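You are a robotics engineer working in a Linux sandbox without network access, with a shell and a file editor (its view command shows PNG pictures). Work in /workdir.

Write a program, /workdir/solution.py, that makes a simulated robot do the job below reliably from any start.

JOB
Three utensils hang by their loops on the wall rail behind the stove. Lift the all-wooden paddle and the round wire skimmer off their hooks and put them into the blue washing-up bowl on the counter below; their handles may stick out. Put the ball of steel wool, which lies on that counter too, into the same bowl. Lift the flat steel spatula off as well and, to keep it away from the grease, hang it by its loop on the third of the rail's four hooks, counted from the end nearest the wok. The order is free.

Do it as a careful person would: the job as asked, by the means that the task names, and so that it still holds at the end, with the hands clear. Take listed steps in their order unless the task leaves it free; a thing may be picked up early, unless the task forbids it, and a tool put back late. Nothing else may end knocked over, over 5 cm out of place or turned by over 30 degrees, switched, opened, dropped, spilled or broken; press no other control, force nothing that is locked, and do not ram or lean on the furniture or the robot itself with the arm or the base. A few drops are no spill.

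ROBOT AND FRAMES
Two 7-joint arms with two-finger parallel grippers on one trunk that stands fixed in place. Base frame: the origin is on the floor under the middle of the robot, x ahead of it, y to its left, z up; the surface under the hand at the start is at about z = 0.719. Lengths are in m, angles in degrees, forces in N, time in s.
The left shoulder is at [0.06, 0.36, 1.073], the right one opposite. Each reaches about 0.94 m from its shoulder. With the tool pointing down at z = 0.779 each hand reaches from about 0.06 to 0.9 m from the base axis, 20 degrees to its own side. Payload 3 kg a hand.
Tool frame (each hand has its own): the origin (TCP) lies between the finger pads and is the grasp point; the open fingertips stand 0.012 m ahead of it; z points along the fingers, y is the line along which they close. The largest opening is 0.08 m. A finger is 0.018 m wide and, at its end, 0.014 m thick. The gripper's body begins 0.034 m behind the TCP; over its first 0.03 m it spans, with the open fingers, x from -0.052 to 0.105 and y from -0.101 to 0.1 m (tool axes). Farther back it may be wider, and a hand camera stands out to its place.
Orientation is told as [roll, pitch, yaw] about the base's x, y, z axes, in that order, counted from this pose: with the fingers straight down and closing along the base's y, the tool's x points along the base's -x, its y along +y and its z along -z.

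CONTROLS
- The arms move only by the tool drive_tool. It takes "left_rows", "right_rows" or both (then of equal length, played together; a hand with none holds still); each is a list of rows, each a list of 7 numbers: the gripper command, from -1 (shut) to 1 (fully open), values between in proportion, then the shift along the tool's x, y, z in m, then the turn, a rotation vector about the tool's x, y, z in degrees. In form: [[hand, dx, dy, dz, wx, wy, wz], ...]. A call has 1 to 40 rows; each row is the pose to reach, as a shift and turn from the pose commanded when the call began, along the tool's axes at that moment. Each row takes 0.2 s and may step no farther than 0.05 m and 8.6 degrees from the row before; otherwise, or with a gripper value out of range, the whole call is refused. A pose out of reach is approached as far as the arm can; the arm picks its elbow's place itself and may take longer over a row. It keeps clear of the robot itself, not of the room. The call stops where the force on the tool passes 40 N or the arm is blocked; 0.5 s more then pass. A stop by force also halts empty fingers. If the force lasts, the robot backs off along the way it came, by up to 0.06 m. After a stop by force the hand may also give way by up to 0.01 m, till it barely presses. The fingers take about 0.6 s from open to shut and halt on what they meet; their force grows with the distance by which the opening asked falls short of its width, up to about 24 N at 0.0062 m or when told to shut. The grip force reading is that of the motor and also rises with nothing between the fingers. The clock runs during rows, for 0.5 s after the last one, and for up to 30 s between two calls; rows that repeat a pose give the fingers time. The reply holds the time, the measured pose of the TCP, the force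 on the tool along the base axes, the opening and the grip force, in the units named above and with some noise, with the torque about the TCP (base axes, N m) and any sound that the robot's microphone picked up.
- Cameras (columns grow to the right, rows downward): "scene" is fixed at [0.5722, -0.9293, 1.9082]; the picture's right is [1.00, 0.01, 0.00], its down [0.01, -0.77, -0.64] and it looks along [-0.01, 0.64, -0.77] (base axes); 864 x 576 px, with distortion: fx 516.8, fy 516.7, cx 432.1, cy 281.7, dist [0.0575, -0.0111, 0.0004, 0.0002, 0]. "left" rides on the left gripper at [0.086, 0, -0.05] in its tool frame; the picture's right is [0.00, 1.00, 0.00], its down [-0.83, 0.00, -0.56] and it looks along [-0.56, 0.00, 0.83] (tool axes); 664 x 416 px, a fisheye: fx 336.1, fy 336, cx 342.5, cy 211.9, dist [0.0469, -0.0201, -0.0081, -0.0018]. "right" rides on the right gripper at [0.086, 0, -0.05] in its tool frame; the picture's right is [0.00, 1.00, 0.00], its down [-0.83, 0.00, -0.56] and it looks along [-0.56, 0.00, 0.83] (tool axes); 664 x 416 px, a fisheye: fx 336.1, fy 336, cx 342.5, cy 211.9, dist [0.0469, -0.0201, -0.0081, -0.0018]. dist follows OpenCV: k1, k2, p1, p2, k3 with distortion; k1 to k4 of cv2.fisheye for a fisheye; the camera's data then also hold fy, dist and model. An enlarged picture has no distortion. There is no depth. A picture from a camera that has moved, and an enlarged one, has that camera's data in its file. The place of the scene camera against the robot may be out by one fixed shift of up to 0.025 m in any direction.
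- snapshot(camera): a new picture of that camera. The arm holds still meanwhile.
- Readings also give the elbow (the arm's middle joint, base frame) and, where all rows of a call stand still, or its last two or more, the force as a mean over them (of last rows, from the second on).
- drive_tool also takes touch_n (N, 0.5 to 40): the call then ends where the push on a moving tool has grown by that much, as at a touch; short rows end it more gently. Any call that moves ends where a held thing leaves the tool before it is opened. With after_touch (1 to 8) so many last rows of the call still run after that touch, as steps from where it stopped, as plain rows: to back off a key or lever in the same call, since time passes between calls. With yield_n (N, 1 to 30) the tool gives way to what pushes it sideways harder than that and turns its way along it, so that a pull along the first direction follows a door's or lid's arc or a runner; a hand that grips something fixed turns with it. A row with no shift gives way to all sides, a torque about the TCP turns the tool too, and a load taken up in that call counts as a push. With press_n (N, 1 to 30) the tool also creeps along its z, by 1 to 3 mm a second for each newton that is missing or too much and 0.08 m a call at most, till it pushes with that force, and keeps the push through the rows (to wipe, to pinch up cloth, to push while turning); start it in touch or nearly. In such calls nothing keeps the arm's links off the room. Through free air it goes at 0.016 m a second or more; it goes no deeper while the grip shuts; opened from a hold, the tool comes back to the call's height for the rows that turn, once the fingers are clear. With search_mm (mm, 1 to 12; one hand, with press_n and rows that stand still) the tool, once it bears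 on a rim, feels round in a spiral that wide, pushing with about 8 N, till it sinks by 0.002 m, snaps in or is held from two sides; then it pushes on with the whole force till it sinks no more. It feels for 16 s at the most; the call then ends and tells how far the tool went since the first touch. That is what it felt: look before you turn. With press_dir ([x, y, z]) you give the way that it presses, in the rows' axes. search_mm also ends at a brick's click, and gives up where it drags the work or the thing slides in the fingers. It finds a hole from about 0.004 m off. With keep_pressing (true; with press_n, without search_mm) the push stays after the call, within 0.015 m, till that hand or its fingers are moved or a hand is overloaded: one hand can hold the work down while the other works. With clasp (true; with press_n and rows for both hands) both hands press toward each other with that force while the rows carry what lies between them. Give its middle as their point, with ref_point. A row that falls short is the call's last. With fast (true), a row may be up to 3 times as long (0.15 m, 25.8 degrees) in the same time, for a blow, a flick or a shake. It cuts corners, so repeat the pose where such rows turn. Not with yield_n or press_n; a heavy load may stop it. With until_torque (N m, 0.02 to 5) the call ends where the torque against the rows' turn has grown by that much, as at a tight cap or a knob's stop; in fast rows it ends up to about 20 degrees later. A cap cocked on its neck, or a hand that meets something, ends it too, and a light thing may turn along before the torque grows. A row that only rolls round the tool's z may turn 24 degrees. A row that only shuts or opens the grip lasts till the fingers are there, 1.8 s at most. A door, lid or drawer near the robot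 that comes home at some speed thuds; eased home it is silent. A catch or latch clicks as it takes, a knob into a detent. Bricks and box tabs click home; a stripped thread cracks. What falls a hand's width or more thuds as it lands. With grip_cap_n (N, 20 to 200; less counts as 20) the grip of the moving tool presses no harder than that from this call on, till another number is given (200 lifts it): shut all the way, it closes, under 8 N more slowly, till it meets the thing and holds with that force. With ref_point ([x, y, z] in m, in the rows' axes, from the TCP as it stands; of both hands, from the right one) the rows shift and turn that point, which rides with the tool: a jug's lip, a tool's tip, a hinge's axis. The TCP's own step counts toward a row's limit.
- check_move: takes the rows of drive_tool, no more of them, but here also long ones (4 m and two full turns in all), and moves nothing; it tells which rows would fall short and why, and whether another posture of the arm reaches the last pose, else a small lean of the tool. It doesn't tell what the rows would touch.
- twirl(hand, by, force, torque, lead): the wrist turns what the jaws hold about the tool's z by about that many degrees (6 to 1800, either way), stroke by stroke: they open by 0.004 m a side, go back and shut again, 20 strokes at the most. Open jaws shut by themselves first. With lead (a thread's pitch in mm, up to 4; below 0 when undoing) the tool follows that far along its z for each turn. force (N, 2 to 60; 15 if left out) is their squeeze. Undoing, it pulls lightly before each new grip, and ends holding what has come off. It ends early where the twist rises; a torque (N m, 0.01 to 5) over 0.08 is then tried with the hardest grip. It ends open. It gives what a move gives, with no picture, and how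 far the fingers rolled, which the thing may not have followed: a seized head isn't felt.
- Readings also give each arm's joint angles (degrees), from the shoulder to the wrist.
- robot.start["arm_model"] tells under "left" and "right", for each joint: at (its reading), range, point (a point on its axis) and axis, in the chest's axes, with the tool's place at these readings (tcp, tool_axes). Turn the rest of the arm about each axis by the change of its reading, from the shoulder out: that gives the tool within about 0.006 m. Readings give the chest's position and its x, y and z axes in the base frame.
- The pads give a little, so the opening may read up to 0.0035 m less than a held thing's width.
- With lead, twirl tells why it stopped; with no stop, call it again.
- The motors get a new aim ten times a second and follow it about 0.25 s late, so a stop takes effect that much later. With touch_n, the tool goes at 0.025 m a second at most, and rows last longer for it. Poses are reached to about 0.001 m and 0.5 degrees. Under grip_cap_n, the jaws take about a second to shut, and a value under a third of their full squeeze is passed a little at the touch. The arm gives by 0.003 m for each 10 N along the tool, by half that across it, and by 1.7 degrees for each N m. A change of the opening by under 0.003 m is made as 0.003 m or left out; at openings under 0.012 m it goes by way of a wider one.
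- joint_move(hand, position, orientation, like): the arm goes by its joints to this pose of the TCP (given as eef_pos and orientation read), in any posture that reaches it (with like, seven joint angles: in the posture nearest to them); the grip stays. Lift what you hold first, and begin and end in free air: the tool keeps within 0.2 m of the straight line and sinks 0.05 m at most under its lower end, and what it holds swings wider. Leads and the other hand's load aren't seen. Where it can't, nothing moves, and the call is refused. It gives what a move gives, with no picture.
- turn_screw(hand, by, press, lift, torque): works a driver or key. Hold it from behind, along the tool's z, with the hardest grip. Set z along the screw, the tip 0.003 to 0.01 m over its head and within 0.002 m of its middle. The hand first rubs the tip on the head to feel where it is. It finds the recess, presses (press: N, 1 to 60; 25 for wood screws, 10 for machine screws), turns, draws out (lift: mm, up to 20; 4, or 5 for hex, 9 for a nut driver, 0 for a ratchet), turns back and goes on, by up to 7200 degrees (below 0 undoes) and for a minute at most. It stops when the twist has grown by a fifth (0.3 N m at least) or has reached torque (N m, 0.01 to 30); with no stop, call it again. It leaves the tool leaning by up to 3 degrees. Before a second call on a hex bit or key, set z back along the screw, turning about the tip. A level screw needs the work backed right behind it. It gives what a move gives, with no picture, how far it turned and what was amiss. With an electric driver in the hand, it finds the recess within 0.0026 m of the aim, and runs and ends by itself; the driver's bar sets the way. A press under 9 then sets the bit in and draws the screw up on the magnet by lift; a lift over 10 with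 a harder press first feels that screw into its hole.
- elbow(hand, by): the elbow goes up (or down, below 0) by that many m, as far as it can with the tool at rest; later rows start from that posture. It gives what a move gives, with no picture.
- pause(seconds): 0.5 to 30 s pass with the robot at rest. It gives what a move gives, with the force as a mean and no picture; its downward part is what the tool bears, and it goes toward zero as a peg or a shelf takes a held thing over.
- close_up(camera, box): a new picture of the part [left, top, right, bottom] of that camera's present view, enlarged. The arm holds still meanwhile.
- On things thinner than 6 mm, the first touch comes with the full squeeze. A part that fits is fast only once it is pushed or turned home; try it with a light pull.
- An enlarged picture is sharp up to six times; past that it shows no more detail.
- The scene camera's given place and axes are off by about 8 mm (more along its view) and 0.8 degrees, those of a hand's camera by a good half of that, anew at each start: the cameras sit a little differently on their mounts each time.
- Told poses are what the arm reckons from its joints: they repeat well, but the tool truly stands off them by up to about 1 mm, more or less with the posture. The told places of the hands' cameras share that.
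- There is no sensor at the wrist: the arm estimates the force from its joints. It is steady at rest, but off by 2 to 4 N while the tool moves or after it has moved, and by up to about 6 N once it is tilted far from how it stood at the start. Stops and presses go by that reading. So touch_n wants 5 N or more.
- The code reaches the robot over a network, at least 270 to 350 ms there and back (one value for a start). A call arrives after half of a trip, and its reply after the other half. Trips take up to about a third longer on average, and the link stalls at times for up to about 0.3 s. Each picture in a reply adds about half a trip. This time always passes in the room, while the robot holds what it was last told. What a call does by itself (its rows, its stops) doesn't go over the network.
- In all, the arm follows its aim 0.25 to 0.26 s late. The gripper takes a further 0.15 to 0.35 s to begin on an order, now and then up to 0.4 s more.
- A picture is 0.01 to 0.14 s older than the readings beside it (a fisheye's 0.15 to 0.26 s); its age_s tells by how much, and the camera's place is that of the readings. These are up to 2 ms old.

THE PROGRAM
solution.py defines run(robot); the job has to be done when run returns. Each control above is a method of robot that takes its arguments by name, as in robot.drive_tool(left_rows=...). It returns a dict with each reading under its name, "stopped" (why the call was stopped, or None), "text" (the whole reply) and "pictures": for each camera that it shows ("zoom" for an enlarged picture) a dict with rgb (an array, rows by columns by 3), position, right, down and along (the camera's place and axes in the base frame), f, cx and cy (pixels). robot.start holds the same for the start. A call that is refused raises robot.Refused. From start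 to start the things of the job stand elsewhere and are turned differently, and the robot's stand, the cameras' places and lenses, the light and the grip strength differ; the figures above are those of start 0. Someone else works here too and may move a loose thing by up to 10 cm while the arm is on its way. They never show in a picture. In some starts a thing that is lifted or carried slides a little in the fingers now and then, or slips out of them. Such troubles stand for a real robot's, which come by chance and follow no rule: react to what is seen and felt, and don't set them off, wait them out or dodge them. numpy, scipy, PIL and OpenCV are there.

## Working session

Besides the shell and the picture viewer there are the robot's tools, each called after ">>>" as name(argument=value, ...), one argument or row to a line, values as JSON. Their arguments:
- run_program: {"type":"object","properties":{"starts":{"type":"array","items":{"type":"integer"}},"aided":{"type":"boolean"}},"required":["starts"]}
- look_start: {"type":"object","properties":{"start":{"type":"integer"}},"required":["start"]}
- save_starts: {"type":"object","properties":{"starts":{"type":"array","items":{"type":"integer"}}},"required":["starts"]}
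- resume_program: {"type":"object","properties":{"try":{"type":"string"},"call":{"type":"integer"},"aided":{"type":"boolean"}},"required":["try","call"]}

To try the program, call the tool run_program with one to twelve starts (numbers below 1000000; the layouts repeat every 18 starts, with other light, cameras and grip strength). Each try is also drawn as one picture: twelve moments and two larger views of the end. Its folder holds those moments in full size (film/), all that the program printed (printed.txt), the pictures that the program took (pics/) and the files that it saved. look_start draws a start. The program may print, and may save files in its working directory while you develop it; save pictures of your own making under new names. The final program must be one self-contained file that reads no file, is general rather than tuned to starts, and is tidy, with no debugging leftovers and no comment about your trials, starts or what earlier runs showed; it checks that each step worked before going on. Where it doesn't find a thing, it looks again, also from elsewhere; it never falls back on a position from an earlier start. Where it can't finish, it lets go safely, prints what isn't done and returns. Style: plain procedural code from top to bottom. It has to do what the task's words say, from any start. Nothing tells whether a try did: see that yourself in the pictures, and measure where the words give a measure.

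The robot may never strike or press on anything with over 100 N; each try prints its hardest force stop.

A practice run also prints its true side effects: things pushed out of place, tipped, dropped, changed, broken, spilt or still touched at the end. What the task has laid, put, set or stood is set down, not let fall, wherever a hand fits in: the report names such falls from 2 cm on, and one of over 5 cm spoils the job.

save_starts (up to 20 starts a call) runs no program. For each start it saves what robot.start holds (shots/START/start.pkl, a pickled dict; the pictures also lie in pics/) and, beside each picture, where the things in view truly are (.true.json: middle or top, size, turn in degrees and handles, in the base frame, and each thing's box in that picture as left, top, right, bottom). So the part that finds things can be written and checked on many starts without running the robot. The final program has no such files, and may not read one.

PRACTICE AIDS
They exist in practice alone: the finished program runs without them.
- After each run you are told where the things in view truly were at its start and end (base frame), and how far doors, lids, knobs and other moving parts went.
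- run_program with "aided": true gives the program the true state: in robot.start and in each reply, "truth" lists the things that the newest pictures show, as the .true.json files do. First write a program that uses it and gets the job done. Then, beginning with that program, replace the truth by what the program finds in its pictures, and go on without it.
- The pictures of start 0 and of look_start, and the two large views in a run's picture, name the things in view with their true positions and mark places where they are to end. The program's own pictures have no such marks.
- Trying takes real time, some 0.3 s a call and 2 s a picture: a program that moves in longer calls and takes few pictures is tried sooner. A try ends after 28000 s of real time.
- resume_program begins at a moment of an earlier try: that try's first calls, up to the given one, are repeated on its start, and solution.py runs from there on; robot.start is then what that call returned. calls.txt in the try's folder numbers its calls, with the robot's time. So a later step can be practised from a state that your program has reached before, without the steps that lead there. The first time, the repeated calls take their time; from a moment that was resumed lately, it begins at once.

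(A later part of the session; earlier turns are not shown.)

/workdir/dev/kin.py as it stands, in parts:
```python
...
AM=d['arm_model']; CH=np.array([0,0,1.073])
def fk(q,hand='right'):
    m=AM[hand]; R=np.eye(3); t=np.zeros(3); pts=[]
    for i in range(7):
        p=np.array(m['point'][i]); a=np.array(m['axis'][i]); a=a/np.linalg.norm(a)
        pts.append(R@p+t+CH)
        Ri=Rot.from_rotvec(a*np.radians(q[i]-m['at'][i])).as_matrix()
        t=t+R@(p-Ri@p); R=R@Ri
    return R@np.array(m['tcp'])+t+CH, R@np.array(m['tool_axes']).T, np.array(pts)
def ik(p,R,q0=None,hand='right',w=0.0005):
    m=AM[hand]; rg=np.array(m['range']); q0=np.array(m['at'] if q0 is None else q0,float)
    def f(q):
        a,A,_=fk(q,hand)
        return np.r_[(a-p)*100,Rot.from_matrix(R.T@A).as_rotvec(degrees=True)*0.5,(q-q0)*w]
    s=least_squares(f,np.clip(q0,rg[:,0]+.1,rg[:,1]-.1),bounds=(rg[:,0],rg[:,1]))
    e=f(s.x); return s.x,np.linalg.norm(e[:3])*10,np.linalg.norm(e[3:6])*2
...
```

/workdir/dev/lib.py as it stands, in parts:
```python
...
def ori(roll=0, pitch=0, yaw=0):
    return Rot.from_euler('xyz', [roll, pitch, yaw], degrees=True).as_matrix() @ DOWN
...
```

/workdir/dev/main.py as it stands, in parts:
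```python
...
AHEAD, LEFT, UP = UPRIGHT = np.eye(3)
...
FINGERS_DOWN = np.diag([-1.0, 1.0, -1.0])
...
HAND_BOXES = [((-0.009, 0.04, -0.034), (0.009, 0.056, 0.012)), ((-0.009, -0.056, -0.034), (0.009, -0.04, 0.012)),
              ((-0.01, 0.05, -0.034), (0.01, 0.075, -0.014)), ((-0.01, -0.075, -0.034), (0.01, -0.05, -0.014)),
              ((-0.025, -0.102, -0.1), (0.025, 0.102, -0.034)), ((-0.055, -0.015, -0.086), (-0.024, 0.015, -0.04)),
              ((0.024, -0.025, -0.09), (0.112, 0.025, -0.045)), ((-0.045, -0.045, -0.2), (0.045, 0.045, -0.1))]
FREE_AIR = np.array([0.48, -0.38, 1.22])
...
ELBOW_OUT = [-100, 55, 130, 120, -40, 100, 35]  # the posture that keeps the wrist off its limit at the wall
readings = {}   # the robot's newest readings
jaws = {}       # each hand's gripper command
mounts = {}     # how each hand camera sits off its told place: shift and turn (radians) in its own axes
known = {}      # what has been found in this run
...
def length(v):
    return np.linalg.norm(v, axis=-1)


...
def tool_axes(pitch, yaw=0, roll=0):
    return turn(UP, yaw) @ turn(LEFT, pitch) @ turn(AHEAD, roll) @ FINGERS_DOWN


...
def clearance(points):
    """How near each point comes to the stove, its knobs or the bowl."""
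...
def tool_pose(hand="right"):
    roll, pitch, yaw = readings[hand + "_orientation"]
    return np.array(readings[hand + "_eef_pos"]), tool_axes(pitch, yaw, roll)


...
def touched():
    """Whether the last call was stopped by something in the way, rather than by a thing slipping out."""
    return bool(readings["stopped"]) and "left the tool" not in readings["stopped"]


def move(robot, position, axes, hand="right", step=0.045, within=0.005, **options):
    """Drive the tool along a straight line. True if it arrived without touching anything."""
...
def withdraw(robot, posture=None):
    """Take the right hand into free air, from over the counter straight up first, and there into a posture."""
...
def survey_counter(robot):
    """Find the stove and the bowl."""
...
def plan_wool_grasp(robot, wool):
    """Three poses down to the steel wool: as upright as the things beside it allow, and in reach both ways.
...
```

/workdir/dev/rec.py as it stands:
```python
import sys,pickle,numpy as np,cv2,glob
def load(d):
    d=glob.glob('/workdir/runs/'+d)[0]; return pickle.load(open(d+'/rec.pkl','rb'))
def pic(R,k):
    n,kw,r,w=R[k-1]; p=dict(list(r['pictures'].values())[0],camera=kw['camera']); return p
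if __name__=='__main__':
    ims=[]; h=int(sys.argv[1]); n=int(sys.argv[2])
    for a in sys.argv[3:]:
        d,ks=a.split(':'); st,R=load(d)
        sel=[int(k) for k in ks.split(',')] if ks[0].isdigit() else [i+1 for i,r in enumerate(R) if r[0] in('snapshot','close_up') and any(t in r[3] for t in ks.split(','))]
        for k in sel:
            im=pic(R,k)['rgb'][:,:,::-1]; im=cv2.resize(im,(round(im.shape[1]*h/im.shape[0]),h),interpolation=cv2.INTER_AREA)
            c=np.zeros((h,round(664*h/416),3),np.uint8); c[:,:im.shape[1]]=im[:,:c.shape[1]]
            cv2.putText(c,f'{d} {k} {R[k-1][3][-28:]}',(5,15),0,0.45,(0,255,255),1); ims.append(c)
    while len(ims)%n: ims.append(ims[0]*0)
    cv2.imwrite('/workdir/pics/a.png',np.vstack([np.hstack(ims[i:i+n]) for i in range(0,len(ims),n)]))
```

```bash
cd /workdir/dev; cat kin.py; python - <<'EOF'
from rec import load
st,R=load('021_start5')
import pprint; pprint.pprint(st['arm_model']['right'],width=200,compact=True)
EOF
cd ..; for f in runs/01[3678]_*/log.txt runs/021_*/log.txt; do grep -E "pick_wool(/withdraw|/set_jaws)? t" $f | awk -v f=$(echo $f | cut -d/ -f2) '{ if ($0 ~ /\[-?0\.[0-9], -(1[4-9]|2|3)[0-9.]*, /) t=1; L[n++]=$0 } END { if (t) { printf "%s ", f; for (i=0;i<n;i++) { s=L[i]; sub(/.* q /,"",s); sub(/\].*/,"]",s); gsub(/ /,"",s); if (L[i] ~ /set_jaws/ && L[i] !~ /gap 0.0(8|79)/) {p=L[i]; sub(/.* t [0-9.]+ /,"",p); sub(/ F .*/,"",p); gsub(/ /,"",p); printf "%s %s ", p, s}; last=s }; print "end", last } }'; done
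```

```text
import numpy as np, pickle
from scipy.spatial.transform import Rotation as Rot
from scipy.optimize import least_squares
from lib import ori
d=pickle.load(open('/workdir/shots/0/start.pkl','rb'))
AM=d['arm_model']; CH=np.array([0,0,1.073])
def fk(q,hand='right'):
    m=AM[hand]; R=np.eye(3); t=np.zeros(3); pts=[]
    for i in range(7):
        p=np.array(m['point'][i]); a=np.array(m['axis'][i]); a=a/np.linalg.norm(a)
        pts.append(R@p+t+CH)
        Ri=Rot.from_rotvec(a*np.radians(q[i]-m['at'][i])).as_matrix()
        t=t+R@(p-Ri@p); R=R@Ri
    return R@np.array(m['tcp'])+t+CH, R@np.array(m['tool_axes']).T, np.array(pts)
def ik(p,R,q0=None,hand='right',w=0.0005):
    m=AM[hand]; rg=np.array(m['range']); q0=np.array(m['at'] if q0 is None else q0,float)
    def f(q):
        a,A,_=fk(q,hand)
        return np.r_[(a-p)*100,Rot.from_matrix(R.T@A).as_rotvec(degrees=True)*0.5,(q-q0)*w]
    s=least_squares(f,np.clip(q0,rg[:,0]+.1,rg[:,1]-.1),bounds=(rg[:,0],rg[:,1]))
    e=f(s.x); return s.x,np.linalg.norm(e[:3])*10,np.linalg.norm(e[3:6])*2
if __name__=='__main__':
    np.set_printoptions(precision=3,suppress=True,linewidth=200)
    print(fk([-8.0, -23.8, 6.3, 160.2, -6.2, -26.5, 7.3]))
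    for p,o in [([.96,-.16,1.31],(0,-90,0)),([.96,-.42,1.31],(0,-90,0)),([.86,-.11,1.31],(0,-90,0)),([.7,-.3,1.31],(0,-90,0)),([.6,-.3,1.31],(0,-90,0)),([.55,-.3,1.31],(0,-90,0)),([.31,-.28,.74],(0,0,0)),([.34,-.56,.74],(0,0,0)),([.37,0,.74],(0,0,0)),([.75,-.43,.88],(0,-35,0)),([.63,-.55,.88],(0,-35,-90)),([.63,-.3,.88],(0,-35,90)),([.5,-.43,.88],(0,-35,180))]:
        q,e1,e2=ik(np.array(p),ori(*o)); print(p,o,q.round(0),round(e1,1),round(e2,1),fk(q)[2][3],fk(q)[2][5])
{'at': [1.24, -26.75, 3.42, 85.78, 1.75, 120.88, 5.41],
 'axis': [[0.0, 0.0, 1.0], [-0.0217, 0.9998, 0.0], [-0.45, -0.0097, 0.893], [-0.0749, 0.9968, -0.0269], [0.8544, 0.078, 0.5138], [-0.0906, 0.9959, -0.0006], [0.0007, -0.0005, -1.0]],
 'point': [[0.06, -0.36, 0.0], [0.06, -0.36, 0.0], [-0.0822, -0.3631, 0.2822], [-0.0088, -0.3566, 0.3192], [0.2769, -0.3279, 0.5873], [0.2769, -0.3279, 0.5873], [0.3646, -0.32, 0.4803]],
 'range': [[-164.0, 164.0], [-99.0, 99.0], [-164.0, 164.0], [6.0, 174.0], [-164.0, 164.0], [-33.0, 179.0], [-209.0, 119.0]],
 'slides': [False, False, False, False, False, False, False],
 'tcp': [0.3647, -0.32, 0.3803],
 'tool_axes': [[-1.0, 0.0037, -0.0007], [0.0037, 1.0, -0.0005], [0.0007, -0.0005, -1.0]]}
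013_start38 [0.3732,-0.0024,0.7416][0.0,-25.2,-0.1] [96,42,-46,141,-49,-9,111] end [85,-62,-51,118,-45,106,40]
013_start39 [0.437,-0.1137,0.7424][0.3,-30.0,0.0] [-88,-53,127,150,-29,-30,88] end [12,-26,-12,123,-5,83,2]
013_start41 [0.3831,-0.1492,0.742][0.1,-24.8,0.2] [-94,-43,136,160,-16,-31,70] end [2,-25,-4,122,-1,83,-2]
013_start42 [0.3521,-0.2805,0.7421][0.0,-9.9,0.1] [-63,-65,120,162,120,51,-49] end [-74,-46,48,120,33,94,-33]
013_start45 [0.3321,-0.1164,0.7425][0.0,-30.0,0.1] [-84,-42,148,163,15,-31,59] end [-28,-27,20,123,10,83,-12]
016_start48 [0.3908,-0.1159,0.7417][-0.4,-30.1,0.1] [-82,-50,131,157,-16,-29,80] end [11,-26,-11,123,-5,83,2]
017_start10 [0.3212,-0.2616,0.7425][0.3,15.0,0.2] [6,18,12,164,6,13,12] end [-2,-25,0,122,0,83,-3]
017_start2 [0.3704,-0.0011,0.7421][0.3,-24.7,0.1] [96,42,-45,142,-43,-9,106] end [86,-63,-51,118,-46,107,41]
017_start3 [0.4279,-0.1745,0.7426][0.2,-20.2,-0.1] [-109,-40,137,154,-32,-26,71] end [7,-26,-8,122,-3,83,0]
017_start5 [0.3857,-0.1494,0.7427][-0.1,-25.1,0.1] [-94,-43,136,160,-16,-31,70] [0.3694,-0.1628,0.7418][0.1,-10.1,-0.2] [-17,31,35,149,-104,20,116] end [-99,58,129,119,-42,102,37]
018_start102 [0.3917,-0.1168,0.7418][0.3,-29.5,-0.1] [-83,-50,131,156,-18,-30,82] end [9,-25,-10,122,-4,83,1]
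018_start109 [0.4137,-0.4042,0.7421][-0.3,-0.2,-0.3] [-5,22,0,159,6,-2,-11] end [-1,-25,-2,122,-1,83,-2]
018_start110 [0.374,-0.0026,0.7421][-0.1,-25.2,0.1] [96,42,-45,142,-42,-9,104] end [86,-62,-51,118,-46,106,40]
018_start111 [0.4363,-0.1123,0.7419][0.1,-30.0,0.0] [-88,-53,128,150,-29,-29,88] end [10,-25,-10,122,-4,83,2]
021_start102 [0.3931,-0.1167,0.7365][-0.4,-29.9,0.2] [-83,-52,131,156,-18,-30,83] end [11,-26,-11,123,-5,82,1]
021_start110 [0.3761,-0.0032,0.7364][-0.2,-30.2,0.3] [-77,-48,136,145,-9,-13,82] end [3,-25,-4,122,-2,83,-1]
021_start12 [0.3916,-0.1164,0.7359][0.0,-29.8,0.1] [-83,-52,131,156,-18,-31,83] end [12,-26,-11,122,-5,83,2]
021_start128 [0.3717,-0.002,0.7361][-0.1,-30.0,0.3] [-76,-48,135,145,-13,-13,85] end [5,-25,-6,122,-3,83,0]
021_start146 [0.3742,-0.0035,0.7369][0.0,-29.8,-0.2] [-77,-47,135,145,-14,-13,86] end [5,-25,-6,122,-3,83,0]
021_start3 [0.4399,-0.1108,0.737][-0.1,-30.2,0.0] [-45,72,64,145,-133,69,112] end [-83,74,131,116,-54,117,48]
021_start38 [0.3749,-0.003,0.7358][0.0,-29.9,-0.3] [-77,-48,135,144,-16,-13,88] end [6,-26,-7,123,-3,83,0]
021_start39 [0.4405,-0.1143,0.7368][-0.1,-30.4,-0.2] [-45,72,64,145,-133,69,113] end [-84,74,131,117,-54,116,48]
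021_start48 [0.3937,-0.1169,0.7365][0.0,-29.7,0.0] [-83,-52,131,156,-19,-31,83] end [12,-26,-12,122,-5,83,2]
021_start5 [0.3885,-0.15,0.7365][-0.1,-30.0,15.4] [-59,-63,126,148,145,30,-71] end [34,-16,0,140,164,-33,-146]
021_start9 [0.3342,-0.1693,0.737][-0.3,-25.1,0.2] [-30,-83,128,158,130,46,-16] end [-60,-37,42,121,24,88,-25]
```

```bash
cd /workdir/dev; cat > e15.py <<'EOF'
import numpy as np
from kin import *
np.set_printoptions(precision=3,suppress=True,linewidth=200)
S=np.array([0.06,-0.36,1.073]); rg=np.array(AM['right']['range'])
def manifold(p,R,n=60,seed=0):
    rng=np.random.default_rng(seed); out=[]
    for _ in range(n):
        q0=rng.uniform(rg[:,0],rg[:,1])
        q,e1,e2=ik(p,R,q0,w=0.0002)
        if e1<0.5 and e2<0.3:
            pts=fk(q)[2]; out.append((q,pts[3],pts[5]))
    return out
if __name__=='__main__':
  for p,o in [([0.39,-0.15,0.736],(0,-25,0)),([0.335,-0.16,0.736],(0,-25,0))]:
    print(p,o)
    for q,e,w in sorted(manifold(np.array(p),ori(*o),70),key=lambda r:r[1][2]):
        if q[1]>0 : print(q.round(0),'margin',np.minimum(q-rg[:,0],rg[:,1]-q).min().round(0),'elbow',e,'wrist',w)
EOF
time python e15.py
```

```text
[0.39, -0.15, 0.736] (0, -25, 0)
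[147.  99. -56. 152. 129.  59. -12.] margin 0.0 elbow [-0.158 -0.135  0.979] wrist [ 0.224 -0.132  0.887]
[ -61.   84.   64.  155. -137.   77.  103.] margin 15.0 elbow [ 0.281 -0.601  1.072] wrist [ 0.32  -0.236  0.932]
[132.  78. -57. 149. 126.  39. -27.] margin 21.0 elbow [-0.102 -0.077  1.096] wrist [ 0.231 -0.11   0.89 ]
[ -58.   78.   64.  154. -135.   73.  106.] margin 13.0 elbow [ 0.292 -0.588  1.102] wrist [ 0.325 -0.235  0.934]
[ -57.   77.   64.  154. -134.   72.  107.] margin 12.0 elbow [ 0.294 -0.585  1.108] wrist [ 0.326 -0.234  0.934]
[ -56.   76.   64.  154. -134.   71.  108.] margin 11.0 elbow [ 0.297 -0.581  1.116] wrist [ 0.327 -0.234  0.935]
[ -55.   74.   64.  154. -133.   70.  109.] margin 10.0 elbow [ 0.299 -0.576  1.125] wrist [ 0.328 -0.233  0.936]
[127.  71. -55. 148. 126.  33. -33.] margin 26.0 elbow [-0.073 -0.068  1.132] wrist [ 0.235 -0.103  0.892]
[125.  69. -55. 147. 126.  31. -34.] margin 27.0 elbow [-0.066 -0.066  1.141] wrist [ 0.237 -0.101  0.893]
[122.  65. -54. 146. 127.  28. -38.] margin 28.0 elbow [-0.047 -0.064  1.161] wrist [ 0.24  -0.096  0.894]
[ -51.   67.   63.  153. -131.   64.  114.] margin 5.0 elbow [ 0.309 -0.551  1.164] wrist [ 0.335 -0.231  0.938]
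[ -46.   58.   61.  152. -128.   57.  119.] margin 0.0 elbow [ 0.314 -0.517  1.205] wrist [ 0.341 -0.227  0.942]
[ -46.   58.   61.  152. -128.   57.  119.] margin 0.0 elbow [ 0.314 -0.517  1.205] wrist [ 0.341 -0.227  0.942]
[108.  52. -47. 143. 134.  15. -57.] margin 30.0 elbow [ 0.029 -0.071  1.221] wrist [ 0.259 -0.076  0.903]
[ 90.  49. -50. 158. -27. -33.  82.] margin 0.0 elbow [ 0.123 -0.086  1.239] wrist [ 0.292 -0.237  0.919]
[ 90.  49. -50. 158. -27. -33.  82.] margin 0.0 elbow [ 0.123 -0.086  1.239] wrist [ 0.292 -0.237  0.919]
[ 90.  49. -50. 158. -27. -33.  82.] margin 0.0 elbow [ 0.123 -0.086  1.239] wrist [ 0.292 -0.237  0.919]
[ 84.  44. -42. 159. -14. -31.  68.] margin 2.0 elbow [ 0.143 -0.104  1.257] wrist [ 0.273 -0.232  0.91 ]
[  86.   40.  -36.  136.  164.    4. -104.] margin 0.0 elbow [ 0.126 -0.108  1.27 ] wrist [ 0.322 -0.065  0.933]
[ 64.  37. -18. 159.  17. -31.  36.] margin 2.0 elbow [ 0.192 -0.144  1.279] wrist [ 0.238 -0.201  0.893]
[ 61.  36. -14. 158.  21. -32.  31.] margin 1.0 elbow [ 0.2  -0.15  1.28] wrist [ 0.234 -0.196  0.892]
[ 60.  36. -13. 158.  22. -32.  30.] margin 1.0 elbow [ 0.203 -0.152  1.28 ] wrist [ 0.233 -0.194  0.891]
[ 55.  36.  -8. 158.  27. -33.  24.] margin 0.0 elbow [ 0.213 -0.16   1.281] wrist [ 0.23  -0.186  0.89 ]
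[ 55.  36.  -8. 158.  27. -33.  24.] margin 0.0 elbow [ 0.213 -0.16   1.281] wrist [ 0.23  -0.186  0.89 ]
[ 55.  36.  -8. 158.  27. -33.  24.] margin 0.0 elbow [ 0.213 -0.16   1.281] wrist [ 0.23  -0.186  0.89 ]
[ 55.  36.  -8. 158.  27. -33.  24.] margin 0.0 elbow [ 0.213 -0.16   1.281] wrist [ 0.23  -0.186  0.89 ]
[  71.   34.  -31.  136. -164.    4. -149.] margin 0.0 elbow [ 0.178 -0.15   1.294] wrist [ 0.371 -0.105  0.955]
[  71.   34.  -31.  136. -164.    4. -149.] margin 0.0 elbow [ 0.178 -0.15   1.294] wrist [ 0.371 -0.105  0.955]
[  43.   27.  -12.  141. -137.   12. -190.] margin 19.0 elbow [ 0.229 -0.224  1.317] wrist [ 0.381 -0.165  0.96 ]
[  40.   27.   -9.  142. -136.   13. -192.] margin 17.0 elbow [ 0.233 -0.231  1.318] wrist [ 0.381 -0.169  0.96 ]
[  10.   27.   17.  145. -128.   23. -209.] margin 0.0 elbow [ 0.266 -0.298  1.319] wrist [ 0.372 -0.193  0.956]
[  10.   27.   17.  145. -128.   23. -209.] margin 0.0 elbow [ 0.266 -0.298  1.319] wrist [ 0.372 -0.193  0.956]
[  10.   27.   17.  145. -128.   23. -209.] margin 0.0 elbow [ 0.266 -0.298  1.319] wrist [ 0.372 -0.193  0.956]
[  10.   27.   17.  145. -128.   23. -209.] margin 0.0 elbow [ 0.266 -0.298  1.319] wrist [ 0.372 -0.193  0.956]
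[  10.   27.   17.  145. -128.   23. -209.] margin 0.0 elbow [ 0.266 -0.298  1.319] wrist [ 0.372 -0.193  0.956]
[  10.   27.   17.  145. -128.   23. -209.] margin 0.0 elbow [ 0.266 -0.298  1.319] wrist [ 0.372 -0.193  0.956]
[  31.   26.   -1.  143. -133.   16. -199.] margin 10.0 elbow [ 0.244 -0.253  1.32 ] wrist [ 0.378 -0.178  0.959]
[0.335, -0.16, 0.736] (0, -25, 0)
[163.  99. -50. 159. 132.  60.  -2.] margin 0.0 elbow [-0.212 -0.211  0.971] wrist [ 0.168 -0.158  0.886]
[ -67.   89.   59.  163. -145.   85.  102.] margin 10.0 elbow [ 0.247 -0.625  1.035] wrist [ 0.264 -0.246  0.931]
[143.  75. -53. 155. 129.  38. -21.] margin 19.0 elbow [-0.155 -0.116  1.104] wrist [ 0.173 -0.128  0.889]
[ -60.   77.   61.  162. -139.   76.  111.] margin 8.0 elbow [ 0.282 -0.597  1.105] wrist [ 0.276 -0.242  0.937]
[ -60.   77.   61.  162. -139.   76.  111.] margin 8.0 elbow [ 0.283 -0.596  1.107] wrist [ 0.276 -0.242  0.937]
[ -59.   76.   62.  162. -138.   75.  112.] margin 7.0 elbow [ 0.286 -0.592  1.114] wrist [ 0.277 -0.242  0.937]
[ -57.   73.   62.  161. -137.   74.  114.] margin 5.0 elbow [ 0.291 -0.585  1.127] wrist [ 0.28  -0.241  0.939]
[138.  70. -52. 154. 130.  33. -27.] margin 20.0 elbow [-0.129 -0.101  1.136] wrist [ 0.177 -0.12   0.89 ]
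[137.  69. -52. 154. 130.  32. -28.] margin 20.0 elbow [-0.125 -0.1    1.141] wrist [ 0.177 -0.118  0.891]
[133.  64. -51. 153. 131.  28. -34.] margin 21.0 elbow [-0.102 -0.092  1.164] wrist [ 0.181 -0.111  0.893]
[ -53.   66.   62.  160. -134.   68.  119.] margin 0.0 elbow [ 0.302 -0.557  1.168] wrist [ 0.286 -0.237  0.942]
[ -53.   66.   62.  160. -134.   68.  119.] margin 0.0 elbow [ 0.302 -0.557  1.168] wrist [ 0.286 -0.237  0.942]
[117.  50. -46. 149. 142.  14. -59.] margin 22.0 elbow [-0.012 -0.083  1.231] wrist [ 0.206 -0.085  0.904]
[108.  45. -43. 146. 152.  10. -76.] margin 12.0 elbow [ 0.031 -0.089  1.254] wrist [ 0.228 -0.075  0.915]
[101.  41. -41. 144. 163.   7. -93.] margin 1.0 elbow [ 0.064 -0.099  1.269] wrist [ 0.252 -0.072  0.926]
[101.  41. -41. 144. 164.   7. -94.] margin 0.0 elbow [ 0.065 -0.1    1.27 ] wrist [ 0.253 -0.072  0.926]
[  82.   32.  -35.  144. -164.    7. -142.] margin 0.0 elbow [ 0.137 -0.142  1.303] wrist [ 0.31  -0.106  0.953]
[  81.   32.  -35.  145. -162.    8. -145.] margin 2.0 elbow [ 0.141 -0.145  1.305] wrist [ 0.313 -0.109  0.954]
[  -7.   28.   35.  154. -130.   33. -209.] margin 0.0 elbow [ 0.27  -0.337  1.322] wrist [ 0.317 -0.203  0.956]
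[  -7.   28.   35.  154. -130.   33. -209.] margin 0.0 elbow [ 0.27  -0.337  1.322] wrist [ 0.317 -0.203  0.956]
[  -7.   28.   35.  154. -130.   33. -209.] margin 0.0 elbow [ 0.27  -0.337  1.322] wrist [ 0.317 -0.203  0.956]
[  -7.   28.   35.  154. -130.   33. -209.] margin 0.0 elbow [ 0.27  -0.337  1.322] wrist [ 0.317 -0.203  0.956]
[  -7.   28.   35.  154. -130.   33. -209.] margin 0.0 elbow [ 0.27  -0.337  1.322] wrist [ 0.317 -0.203  0.956]
[  -7.   28.   35.  154. -130.   33. -209.] margin 0.0 elbow [ 0.27  -0.337  1.322] wrist [ 0.317 -0.203  0.956]
[   2.   25.   28.  153. -130.   29. -205.] margin 4.0 elbow [ 0.259 -0.313  1.327] wrist [ 0.32  -0.197  0.957]
[  52.   24.  -14.  149. -140.   16. -181.] margin 24.0 elbow [ 0.201 -0.214  1.329] wrist [ 0.327 -0.161  0.961]
[  44.   23.   -8.  150. -138.   18. -186.] margin 23.0 elbow [ 0.212 -0.23   1.331] wrist [ 0.327 -0.169  0.961]
[  34.   23.    0.  151. -135.   20. -191.] margin 18.0 elbow [ 0.224 -0.248  1.332] wrist [ 0.326 -0.177  0.96 ]
real	0m19.048s
user	0m18.983s
sys	0m0.100s
```

```bash
cd /workdir/dev; cat > e16.py <<'EOF'

def run(robot):
    readings.update(robot.start); jaws.update(left=1.0, right=1.0); mounts.update(left=np.zeros(6), right=np.zeros(6))
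    known["failed grasps"] = []; survey_counter(robot)
    rg = np.array(robot.start['arm_model']['right']['range'])
    front, right_end, _ = known['stove']; print('stove', front, right_end)
    for dx, dy in [(-0.04, 0.25), (-0.04, 0.12), (-0.04, 0.05), (-0.04, 0.0), (-0.04, -0.03), (-0.055, 0.12), (-0.055, 0.0), (-0.07, 0.12), (-0.07, 0.02), (-0.07, -0.05), (-0.07, -0.13), (-0.07, -0.3), (-0.01, -0.1)]:
        wool = np.array([front + dx, right_end + dy, 0.741])
        withdraw(robot, ELBOW_OUT)
        if length(tool_pose()[0] - FREE_AIR) > 0.01: print('stuck'); return
        try: high, near, grasp = plan_wool_grasp(robot, wool)
        except Trouble as t:
            print('P', wool[:2].round(3), t); continue
        e = Rotation.from_matrix(grasp[1] @ FINGERS_DOWN).as_euler('xyz', degrees=True).round()
        s = ''; m = []
        for p, o in (((high[0] + 0.17 * UP, high[1]), {}), (high, {}), (near, dict(step=0.01, within=0.002, touch_n=9)), (grasp, dict(step=0.005, touch_n=7)), (near, dict(step=0.02)), (high, {}), ((high[0] + 0.07 * UP, high[1]), {}), ((FREE_AIR, tool_axes(0)), {})):
            s += '+' if move(robot, *p, **o) else 'T' if touched() else '-'
            q = np.array(readings['right_joint angles']); mm = np.minimum(q - rg[:, 0], rg[:, 1] - q)
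            m.append('%d:%d' % (mm.argmin() + 1, mm.min()))
            if p is grasp: qg, el = q.round().astype(int).tolist(), np.round(readings['right_elbow'], 2)
        print('P', wool[:2].round(3), e[1:], s, ' '.join(m), qg, el, 'end', q.round().astype(int).tolist())
    withdraw(robot)
EOF
cd ..; cat dev/main.py dev/e16.py > solution.py
```

```text
(no output)
```

>>> run_program(
  starts=[0,16],
  aided=true,
)

```text
start 0: the program ran to its end; ended at 343 s after 198 calls; force stops 0; side effects: none; picture: runs/022_start0/film.png
truly, at the start (base frame, m): wooden rice paddle middle [0.858, -0.42, 1.222], turned -90.0 degrees; washing up bowl middle [0.637, -0.428, 0.794], turned -91.0 degrees; noodle skimmer middle [0.859, -0.29, 1.21], turned -90.0 degrees; steel scourer middle [0.342, -0.567, 0.737], turned -148.0 degrees; wok spatula middle [0.858, -0.16, 1.217], turned -90.0 degrees; utensil peg three top [0.858, -0.42, 1.383], turned -90.0 degrees
truly, at the end (base frame, m): wooden rice paddle middle [0.858, -0.42, 1.222], turned -90.0 degrees; washing up bowl middle [0.637, -0.428, 0.794], turned -91.0 degrees; noodle skimmer middle [0.859, -0.29, 1.21], turned -90.0 degrees; steel scourer middle [0.342, -0.567, 0.737], turned -148.0 degrees; wok spatula middle [0.858, -0.16, 1.217], turned -90.0 degrees; utensil peg three top [0.858, -0.42, 1.383], turned -90.0 degrees; sticky rice pot middle [0.58, -0.055, 0.943], turned 0.0 degrees
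truly, parts that move: right ring knob turns from 0 (shut) to 160 (open) degrees: -0 at the start, -0 to -0 on the way, -0 at the end; left ring knob turns from 0 (shut) to 160 (open) degrees: -0 at the start, -0 to -0 on the way, -0 at the end; stove cupboard right door turns from 0 (shut) to 105 (open) degrees: 0 at the start, 0 to 0 on the way, 0 at the end
stove 0.3820000000000001 -0.2049999999999994
P [0.342 0.045] [-30.   0.] ++++++++ 3:20 7:10 7:11 7:17 7:23 4:25 4:26 4:51 [-72, -47, 135, 140, -26, -5, 102] [ 0.03 -0.09  1.25] end [10, -26, -10, 123, -4, 83, 1]
P [ 0.342 -0.085] [-25.   0.] ++++++++ 3:14 4:11 7:0 7:0 7:0 7:9 7:13 2:21 [-42, 76, 67, 153, -128, 78, 119] [ 0.35 -0.51  1.12] end [-80, 78, 133, 116, -56, 120, 50]
P [ 0.342 -0.155] there is no room to grasp it
P [ 0.342 -0.205] there is no room to grasp it
P [ 0.342 -0.235] [5. 0.] +++T++++ 4:25 4:10 4:12 4:13 4:12 4:9 4:13 3:33 [-45, 23, 51, 161, -63, 19, 67] [ 0.23 -0.44  1.34] end [-108, 49, 130, 120, -35, 96, 30]
P [ 0.327 -0.085] [-20.   0.] ++++++++ 3:14 4:10 7:2 6:11 4:11 4:5 4:8 4:51 [-78, -42, 130, 157, -40, -22, 101] [ 0.07 -0.1   1.27] end [20, -27, -18, 123, -8, 83, 4]
P [ 0.327 -0.205] [-5.  0.] ++++++++ 4:18 4:3 4:1 4:8 4:4 4:1 4:6 3:32 [-124, -28, 149, 166, -38, -19, 66] [ 0.21 -0.21  1.32] end [-111, 47, 131, 120, -33, 94, 28]
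P [ 0.312 -0.085] [-20.   0.] ++++++++ 3:14 4:9 7:5 6:11 4:9 4:3 4:7 4:52 [-77, -41, 131, 159, -33, -21, 97] [ 0.06 -0.1   1.28] end [17, -26, -15, 122, -7, 84, 4]
P [ 0.312 -0.185] [0. 0.] ++++++++ 3:20 4:6 4:9 7:14 4:9 4:2 4:8 4:52 [2, 25, 15, 156, -89, 6, 105] [ 0.27 -0.33  1.32] end [9, -25, -9, 122, -4, 83, 1]
P [ 0.312 -0.255] [15.  0.] ++++++++ 4:26 4:11 4:13 4:16 4:13 4:11 4:16 3:34 [-56, 42, 53, 158, -73, 36, 68] [ 0.25 -0.53  1.28] end [-104, 53, 129, 119, -38, 99, 33]
P [ 0.312 -0.335] [20.  0.] ++++++++ 4:28 4:14 4:15 4:16 4:15 4:13 4:18 3:35 [-84, 56, 61, 158, -80, 57, 55] [ 0.16 -0.63  1.22] end [-102, 54, 129, 118, -39, 100, 34]
P [ 0.312 -0.505] [10.  0.] +++T++++ 2:19 4:14 4:15 4:15 4:15 4:14 4:18 3:35 [-129, 79, 72, 159, -98, 82, 29] [-0.08 -0.65  1.11] end [-102, 55, 129, 119, -40, 100, 35]
P [ 0.372 -0.305] [ 5. 30.] ++++++++ 4:28 4:14 4:16 4:19 4:16 4:13 4:18 3:35 [-81, 64, 64, 154, -98, 60, 39] [ 0.18 -0.65  1.18] end [-102, 54, 129, 118, -39, 100, 34]

start 16: the program ran to its end; ended at 375 s after 161 calls; force stops 1, the hardest at 40 N; side effects: none; picture: runs/022_start16/film.png
truly, at the start (base frame, m): wooden rice paddle middle [0.908, -0.37, 1.222], turned -90.0 degrees; washing up bowl middle [0.664, -0.331, 0.794], turned 174.0 degrees; noodle skimmer middle [0.909, -0.24, 1.21], turned -90.0 degrees; steel scourer middle [0.376, -0.338, 0.737], turned -96.0 degrees; wok spatula middle [0.908, -0.11, 1.217], turned -90.0 degrees; utensil peg three top [0.908, -0.37, 1.383], turned -90.0 degrees
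truly, at the end (base frame, m): wooden rice paddle middle [0.908, -0.37, 1.222], turned -90.0 degrees; washing up bowl middle [0.664, -0.331, 0.794], turned 174.0 degrees; noodle skimmer middle [0.909, -0.24, 1.21], turned -90.0 degrees; steel scourer middle [0.386, -0.397, 0.737], turned -93.0 degrees; wok spatula middle [0.908, -0.11, 1.217], turned -90.0 degrees; utensil peg three top [0.908, -0.37, 1.383], turned -90.0 degrees
truly, parts that move: right ring knob turns from 0 (shut) to 160 (open) degrees: -0 at the start, -0 to -0 on the way, -0 at the end; left ring knob turns from 0 (shut) to 160 (open) degrees: -0 at the start, -0 to -0 on the way, -0 at the end; stove cupboard left door turns from 0 (shut) to 105 (open) degrees: 0 at the start, 0 to 0 on the way, 0 at the end; stove cupboard right door turns from 0 (shut) to 105 (open) degrees: 0 at the start, 0 to 0 on the way, 0 at the end
stove 0.43600000000000017 -0.15999999999999936
P [0.396 0.09 ] [-30.   0.] ++++++++ 3:24 7:23 7:23 3:22 7:24 7:29 7:26 3:34 [-84, -48, 141, 128, -24, 0, 94] [ 0.08 -0.08  1.24] end [-97, 60, 129, 118, -44, 104, 38]
P [ 0.396 -0.04 ] [-30.   0.] ++++++++ 3:19 7:11 7:5 6:13 6:18 4:16 4:17 4:51 [-79, -51, 129, 146, -32, -19, 99] [ 0.07 -0.07  1.23] end [10, -26, -10, 123, -4, 82, 1]
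P [ 0.396 -0.11 ] [-30.   0.] ++++++++ 3:18 7:11 7:5 7:5 7:5 4:12 4:14 2:23 [-47, 77, 64, 151, -136, 76, 114] [ 0.33 -0.54  1.11] end [-82, 75, 132, 116, -54, 118, 49]
P [ 0.396 -0.16 ] [-30.  30.] ++++++++ 4:10 4:9 4:16 5:16 4:15 4:8 4:1 3:29 [-54, 59, 56, 152, -148, 41, 95] [ 0.29 -0.56  1.19] end [-119, 41, 135, 121, -28, 90, 23]
P [ 0.396 -0.19 ] [0. 0.] ++++++++ 4:31 4:18 4:22 4:27 4:22 4:18 4:21 3:34 [-35, 39, 45, 147, -83, 27, 86] [ 0.29 -0.45  1.28] end [-104, 52, 130, 119, -38, 98, 33]
P [ 0.381 -0.04 ] [-30.   0.] ++++++++ 3:16 7:9 7:5 6:13 6:18 4:14 4:16 4:51 [-76, -51, 130, 148, -27, -19, 96] [ 0.06 -0.08  1.23] end [11, -26, -11, 123, -5, 83, 2]
P [ 0.381 -0.16 ] [-15.   0.] ++++++++ 4:22 4:10 4:11 6:10 4:11 4:10 4:13 3:34 [-106, -37, 138, 157, -38, -23, 78] [ 0.18 -0.15  1.29] end [-102, 55, 130, 119, -40, 100, 35]
P [ 0.366 -0.04 ] [-25.   0.] ++++++++ 3:17 7:18 7:0 6:16 7:18 4:15 4:16 4:51 [-81, -45, 131, 147, -39, -16, 102] [ 0.08 -0.09  1.26] end [10, -26, -10, 123, -4, 83, 1]
P [ 0.366 -0.14 ] [0. 0.] ++++++++ 3:29 4:17 4:21 4:26 4:20 4:17 4:20 3:34 [-11, 32, 32, 148, -74, 17, 91] [ 0.29 -0.36  1.3 ] end [-105, 52, 130, 119, -37, 98, 32]
P [ 0.366 -0.21 ] [0. 0.] ++++++++ 4:26 4:12 4:17 4:22 4:16 4:12 4:16 3:34 [-41, 39, 47, 152, -90, 28, 89] [ 0.28 -0.47  1.28] end [-104, 52, 130, 119, -38, 98, 33]
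P [ 0.366 -0.29 ] [5. 0.] ++++++++ 4:26 4:12 4:16 4:19 4:16 4:13 4:17 3:35 [-76, 58, 62, 154, -95, 51, 71] [ 0.2  -0.62  1.21] end [-100, 56, 129, 119, -41, 102, 36]
P [ 0.366 -0.46 ] [0. 0.] +++T++++ 2:20 4:12 4:12 4:15 4:12 4:9 4:13 3:25 [-70, 21, 34, 159, -75, 12, 38] [ 0.16 -0.51  1.34] end [-126, 37, 139, 121, -24, 88, 19]
P [ 0.426 -0.26 ] [-15.  15.] ++++++++ 4:21 4:9 4:9 6:4 6:10 4:5 4:9 3:24 [-140, -35, 149, 157, -38, -28, 38] [ 0.27 -0.24  1.29] end [-128, 36, 139, 121, -22, 88, 18]
```

```bash
cd /workdir/dev; cat > e17.py <<'EOF'

def run(robot):
    readings.update(robot.start); jaws.update(left=1.0, right=1.0); mounts.update(left=np.zeros(6), right=np.zeros(6))
    known["failed grasps"] = []; survey_counter(robot)
    front, right_end, _ = known['stove']; print('stove', front, right_end)
    hand = np.array([point for low, high in HAND_BOXES for point in itertools.product(
        *(np.linspace(a, b, 2 + int((b - a) / 0.015)) for a, b in zip(low, high)))])
    for dy in (0.03, 0.1, 0.155, 0.3):
        withdraw(robot, ELBOW_OUT)
        y = right_end + dy
        move(robot, np.array([front - 0.095, y, 1.1]), tool_axes(0))
        move(robot, np.array([front - 0.095, y, 0.8]), tool_axes(0))
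        move(robot, np.array([front - 0.095, y, 0.736]), tool_axes(0), step=0.01, touch_n=8)
        for p in (0, -10, -15, -20, -25):
            a = tool_axes(p)
            move(robot, np.array([front - 0.095 if p == 0 else tool_pose()[0][0] - 0.015, y, 0.736]), a, step=0.01)
            move(robot, np.array([front - 0.005, y, 0.736]), a, step=0.003, touch_n=5.5)
            pos, ax = tool_pose()
            print('dy', dy, 'pitch', p, 'standoff %.4f' % (front - pos[0]), 'touch', touched(), 'model room %.4f' % clearance(pos + hand @ ax.T).min(), readings['right_ft_force'], readings['right_torque'], np.round(readings['right_joint angles']).astype(int).tolist())
        move(robot, np.array([front - 0.08, y, 0.75]), a, step=0.02)
        move(robot, np.array([front - 0.08, y, 1.05]), tool_axes(0))
    withdraw(robot)
EOF
cd ..; cat dev/main.py dev/e17.py > solution.py; cat runs/022_start16/calls.txt | wc -l
```

```text
161
```

>>> run_program(
  starts=[14],
  aided=true,
)

```text
start 14: the program ran to its end; ended at 163 s after 75 calls; force stops 2, the hardest at 40 N; side effects: none; picture: runs/023_start14/film.png
truly, at the start (base frame, m): wooden rice paddle middle [0.958, -0.42, 1.222], turned -90.0 degrees; washing up bowl middle [0.718, -0.422, 0.794], turned -84.0 degrees; noodle skimmer middle [0.959, -0.29, 1.21], turned -90.0 degrees; steel scourer middle [0.43, -0.455, 0.737], turned -6.0 degrees; wok spatula middle [0.958, -0.16, 1.217], turned -90.0 degrees; utensil peg three top [0.958, -0.42, 1.383], turned -90.0 degrees
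truly, at the end (base frame, m): wooden rice paddle middle [0.958, -0.42, 1.222], turned -90.0 degrees; washing up bowl middle [0.718, -0.422, 0.794], turned -84.0 degrees; noodle skimmer middle [0.959, -0.29, 1.21], turned -90.0 degrees; steel scourer middle [0.43, -0.455, 0.737], turned -6.0 degrees; wok spatula middle [0.958, -0.16, 1.217], turned -90.0 degrees; utensil peg three top [0.958, -0.42, 1.383], turned -90.0 degrees
truly, parts that move: right ring knob turns from 0 (shut) to 160 (open) degrees: -0 at the start, -0 to -0 on the way, 0 at the end; stove cupboard right door turns from 0 (shut) to 105 (open) degrees: 0 at the start, 0 to 0 on the way, 0 at the end; left ring knob turns from 0 (shut) to 160 (open) degrees: -0 at the start, -0 to -0 on the way, -0 at the end; stove cupboard left door turns from 0 (shut) to 105 (open) degrees: 0 at the start, 0 to 0 on the way, 0 at the end
el room -0.0040 [0.8, 0.4, 1.5] [0.02, 0.26, -0.01] [-28, 39, 41, 142, -98, 25, 100]
dy 0.03 pitch -15 standoff 0.0421 touch True model room -0.0045 [-0.8, -2.0, 1.7] [0.15, -0.06, 0.03] [-28, 38, 41, 141, -109, 26, 111]
dy 0.03 pitch -20 standoff 0.0376 touch True model room -0.0048 [1.1, -1.8, -0.7] [0.05, 0.2, -0.03] [-40, 47, 52, 143, -118, 38, 111]
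dy 0.03 pitch -25 standoff 0.0313 touch True model room -0.0053 [0.5, -0.1, -1.5] [-0.03, 0.08, 0.0] [-51, 60, 60, 146, -128, 53, 109]
dy 0.1 pitch 0 standoff 0.0563 touch True model room -0.0151 [-2.1, 1.0, 0.9] [-0.15, -0.01, -0.01] [-13, 38, 37, 138, -66, 24, 81]
dy 0.1 pitch -10 standoff 0.0471 touch True model room -0.0078 [-1.9, 1.2, 0.2] [-0.23, -0.11, -0.07] [-4, 35, 28, 137, -86, 19, 102]
dy 0.1 pitch -15 standoff 0.0422 touch True model room -0.0075 [-3.2, -0.7, 4.0] [-0.05, -0.21, 0.05] [-2, 35, 26, 136, -98, 20, 114]
dy 0.1 pitch -20 standoff 0.0374 touch True model room -0.0054 [-1.6, -2.2, -0.3] [0.08, -0.02, 0.02] [-27, 48, 51, 138, -112, 40, 115]
dy 0.1 pitch -25 standoff 0.0319 touch True model room -0.0053 [-0.6, 0.1, 1.3] [-0.13, 0.0, 0.01] [-38, 60, 60, 140, -122, 54, 114]
dy 0.155 pitch 0 standoff 0.0829 touch True model room 0.0009 [-1.6, 0.3, 2.0] [-0.18, -0.08, -0.1] [2, 36, 30, 137, -58, 20, 84]
dy 0.155 pitch -10 standoff 0.0741 touch True model room -0.0002 [-1.9, -0.5, 0.4] [0.03, -0.04, 0.02] [14, 33, 19, 136, -76, 16, 104]
dy 0.155 pitch -15 standoff 0.0696 touch True model room -0.0002 [-0.7, 1.2, 2.3] [-0.24, 0.12, -0.09] [43, 32, -9, 136, -77, 4, 113]
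dy 0.155 pitch -20 standoff 0.0737 touch True model room 0.0059 [0.7, 0.1, 1.7] [-0.16, 0.12, 0.02] [68, 36, -32, 138, -66, -8, 109]
dy 0.155 pitch -25 standoff 0.0705 touch True model room 0.0032 [-1.2, -0.5, 2.7] [-0.13, 0.02, 0.04] [71, 38, -35, 138, -65, -9, 110]
dy 0.3 pitch 0 standoff 0.0566 touch True model room -0.0145 [-0.9, -1.3, -0.2] [-0.02, -0.07, -0.05] [-93, -48, 146, 114, 49, 34, 19]
dy 0.3 pitch -10 standoff 0.0477 touch True model room -0.0084 [-2.3, 1.9, 4.5] [-0.24, -0.09, -0.06] [-88, -51, 144, 116, 51, 24, 21]
dy 0.3 pitch -15 standoff 0.0432 touch True model room -0.0068 [-2.1, -1.9, 2.7] [0.09, -0.08, -0.03] [-85, -52, 142, 117, 51, 19, 22]
dy 0.3 pitch -20 standoff 0.0376 touch True model room -0.0059 [-1.4, 1.4, 1.1] [-0.25, -0.07, -0.15] [-83, -55, 142, 117, 52, 14, 23]
dy 0.3 pitch -25 standoff 0.0324 touch True model room -0.0045 [0.2, 0.4, 0.5] [-0.15, 0.02, -0.02] [-80, -57, 140, 117, 53, 10, 25]
```

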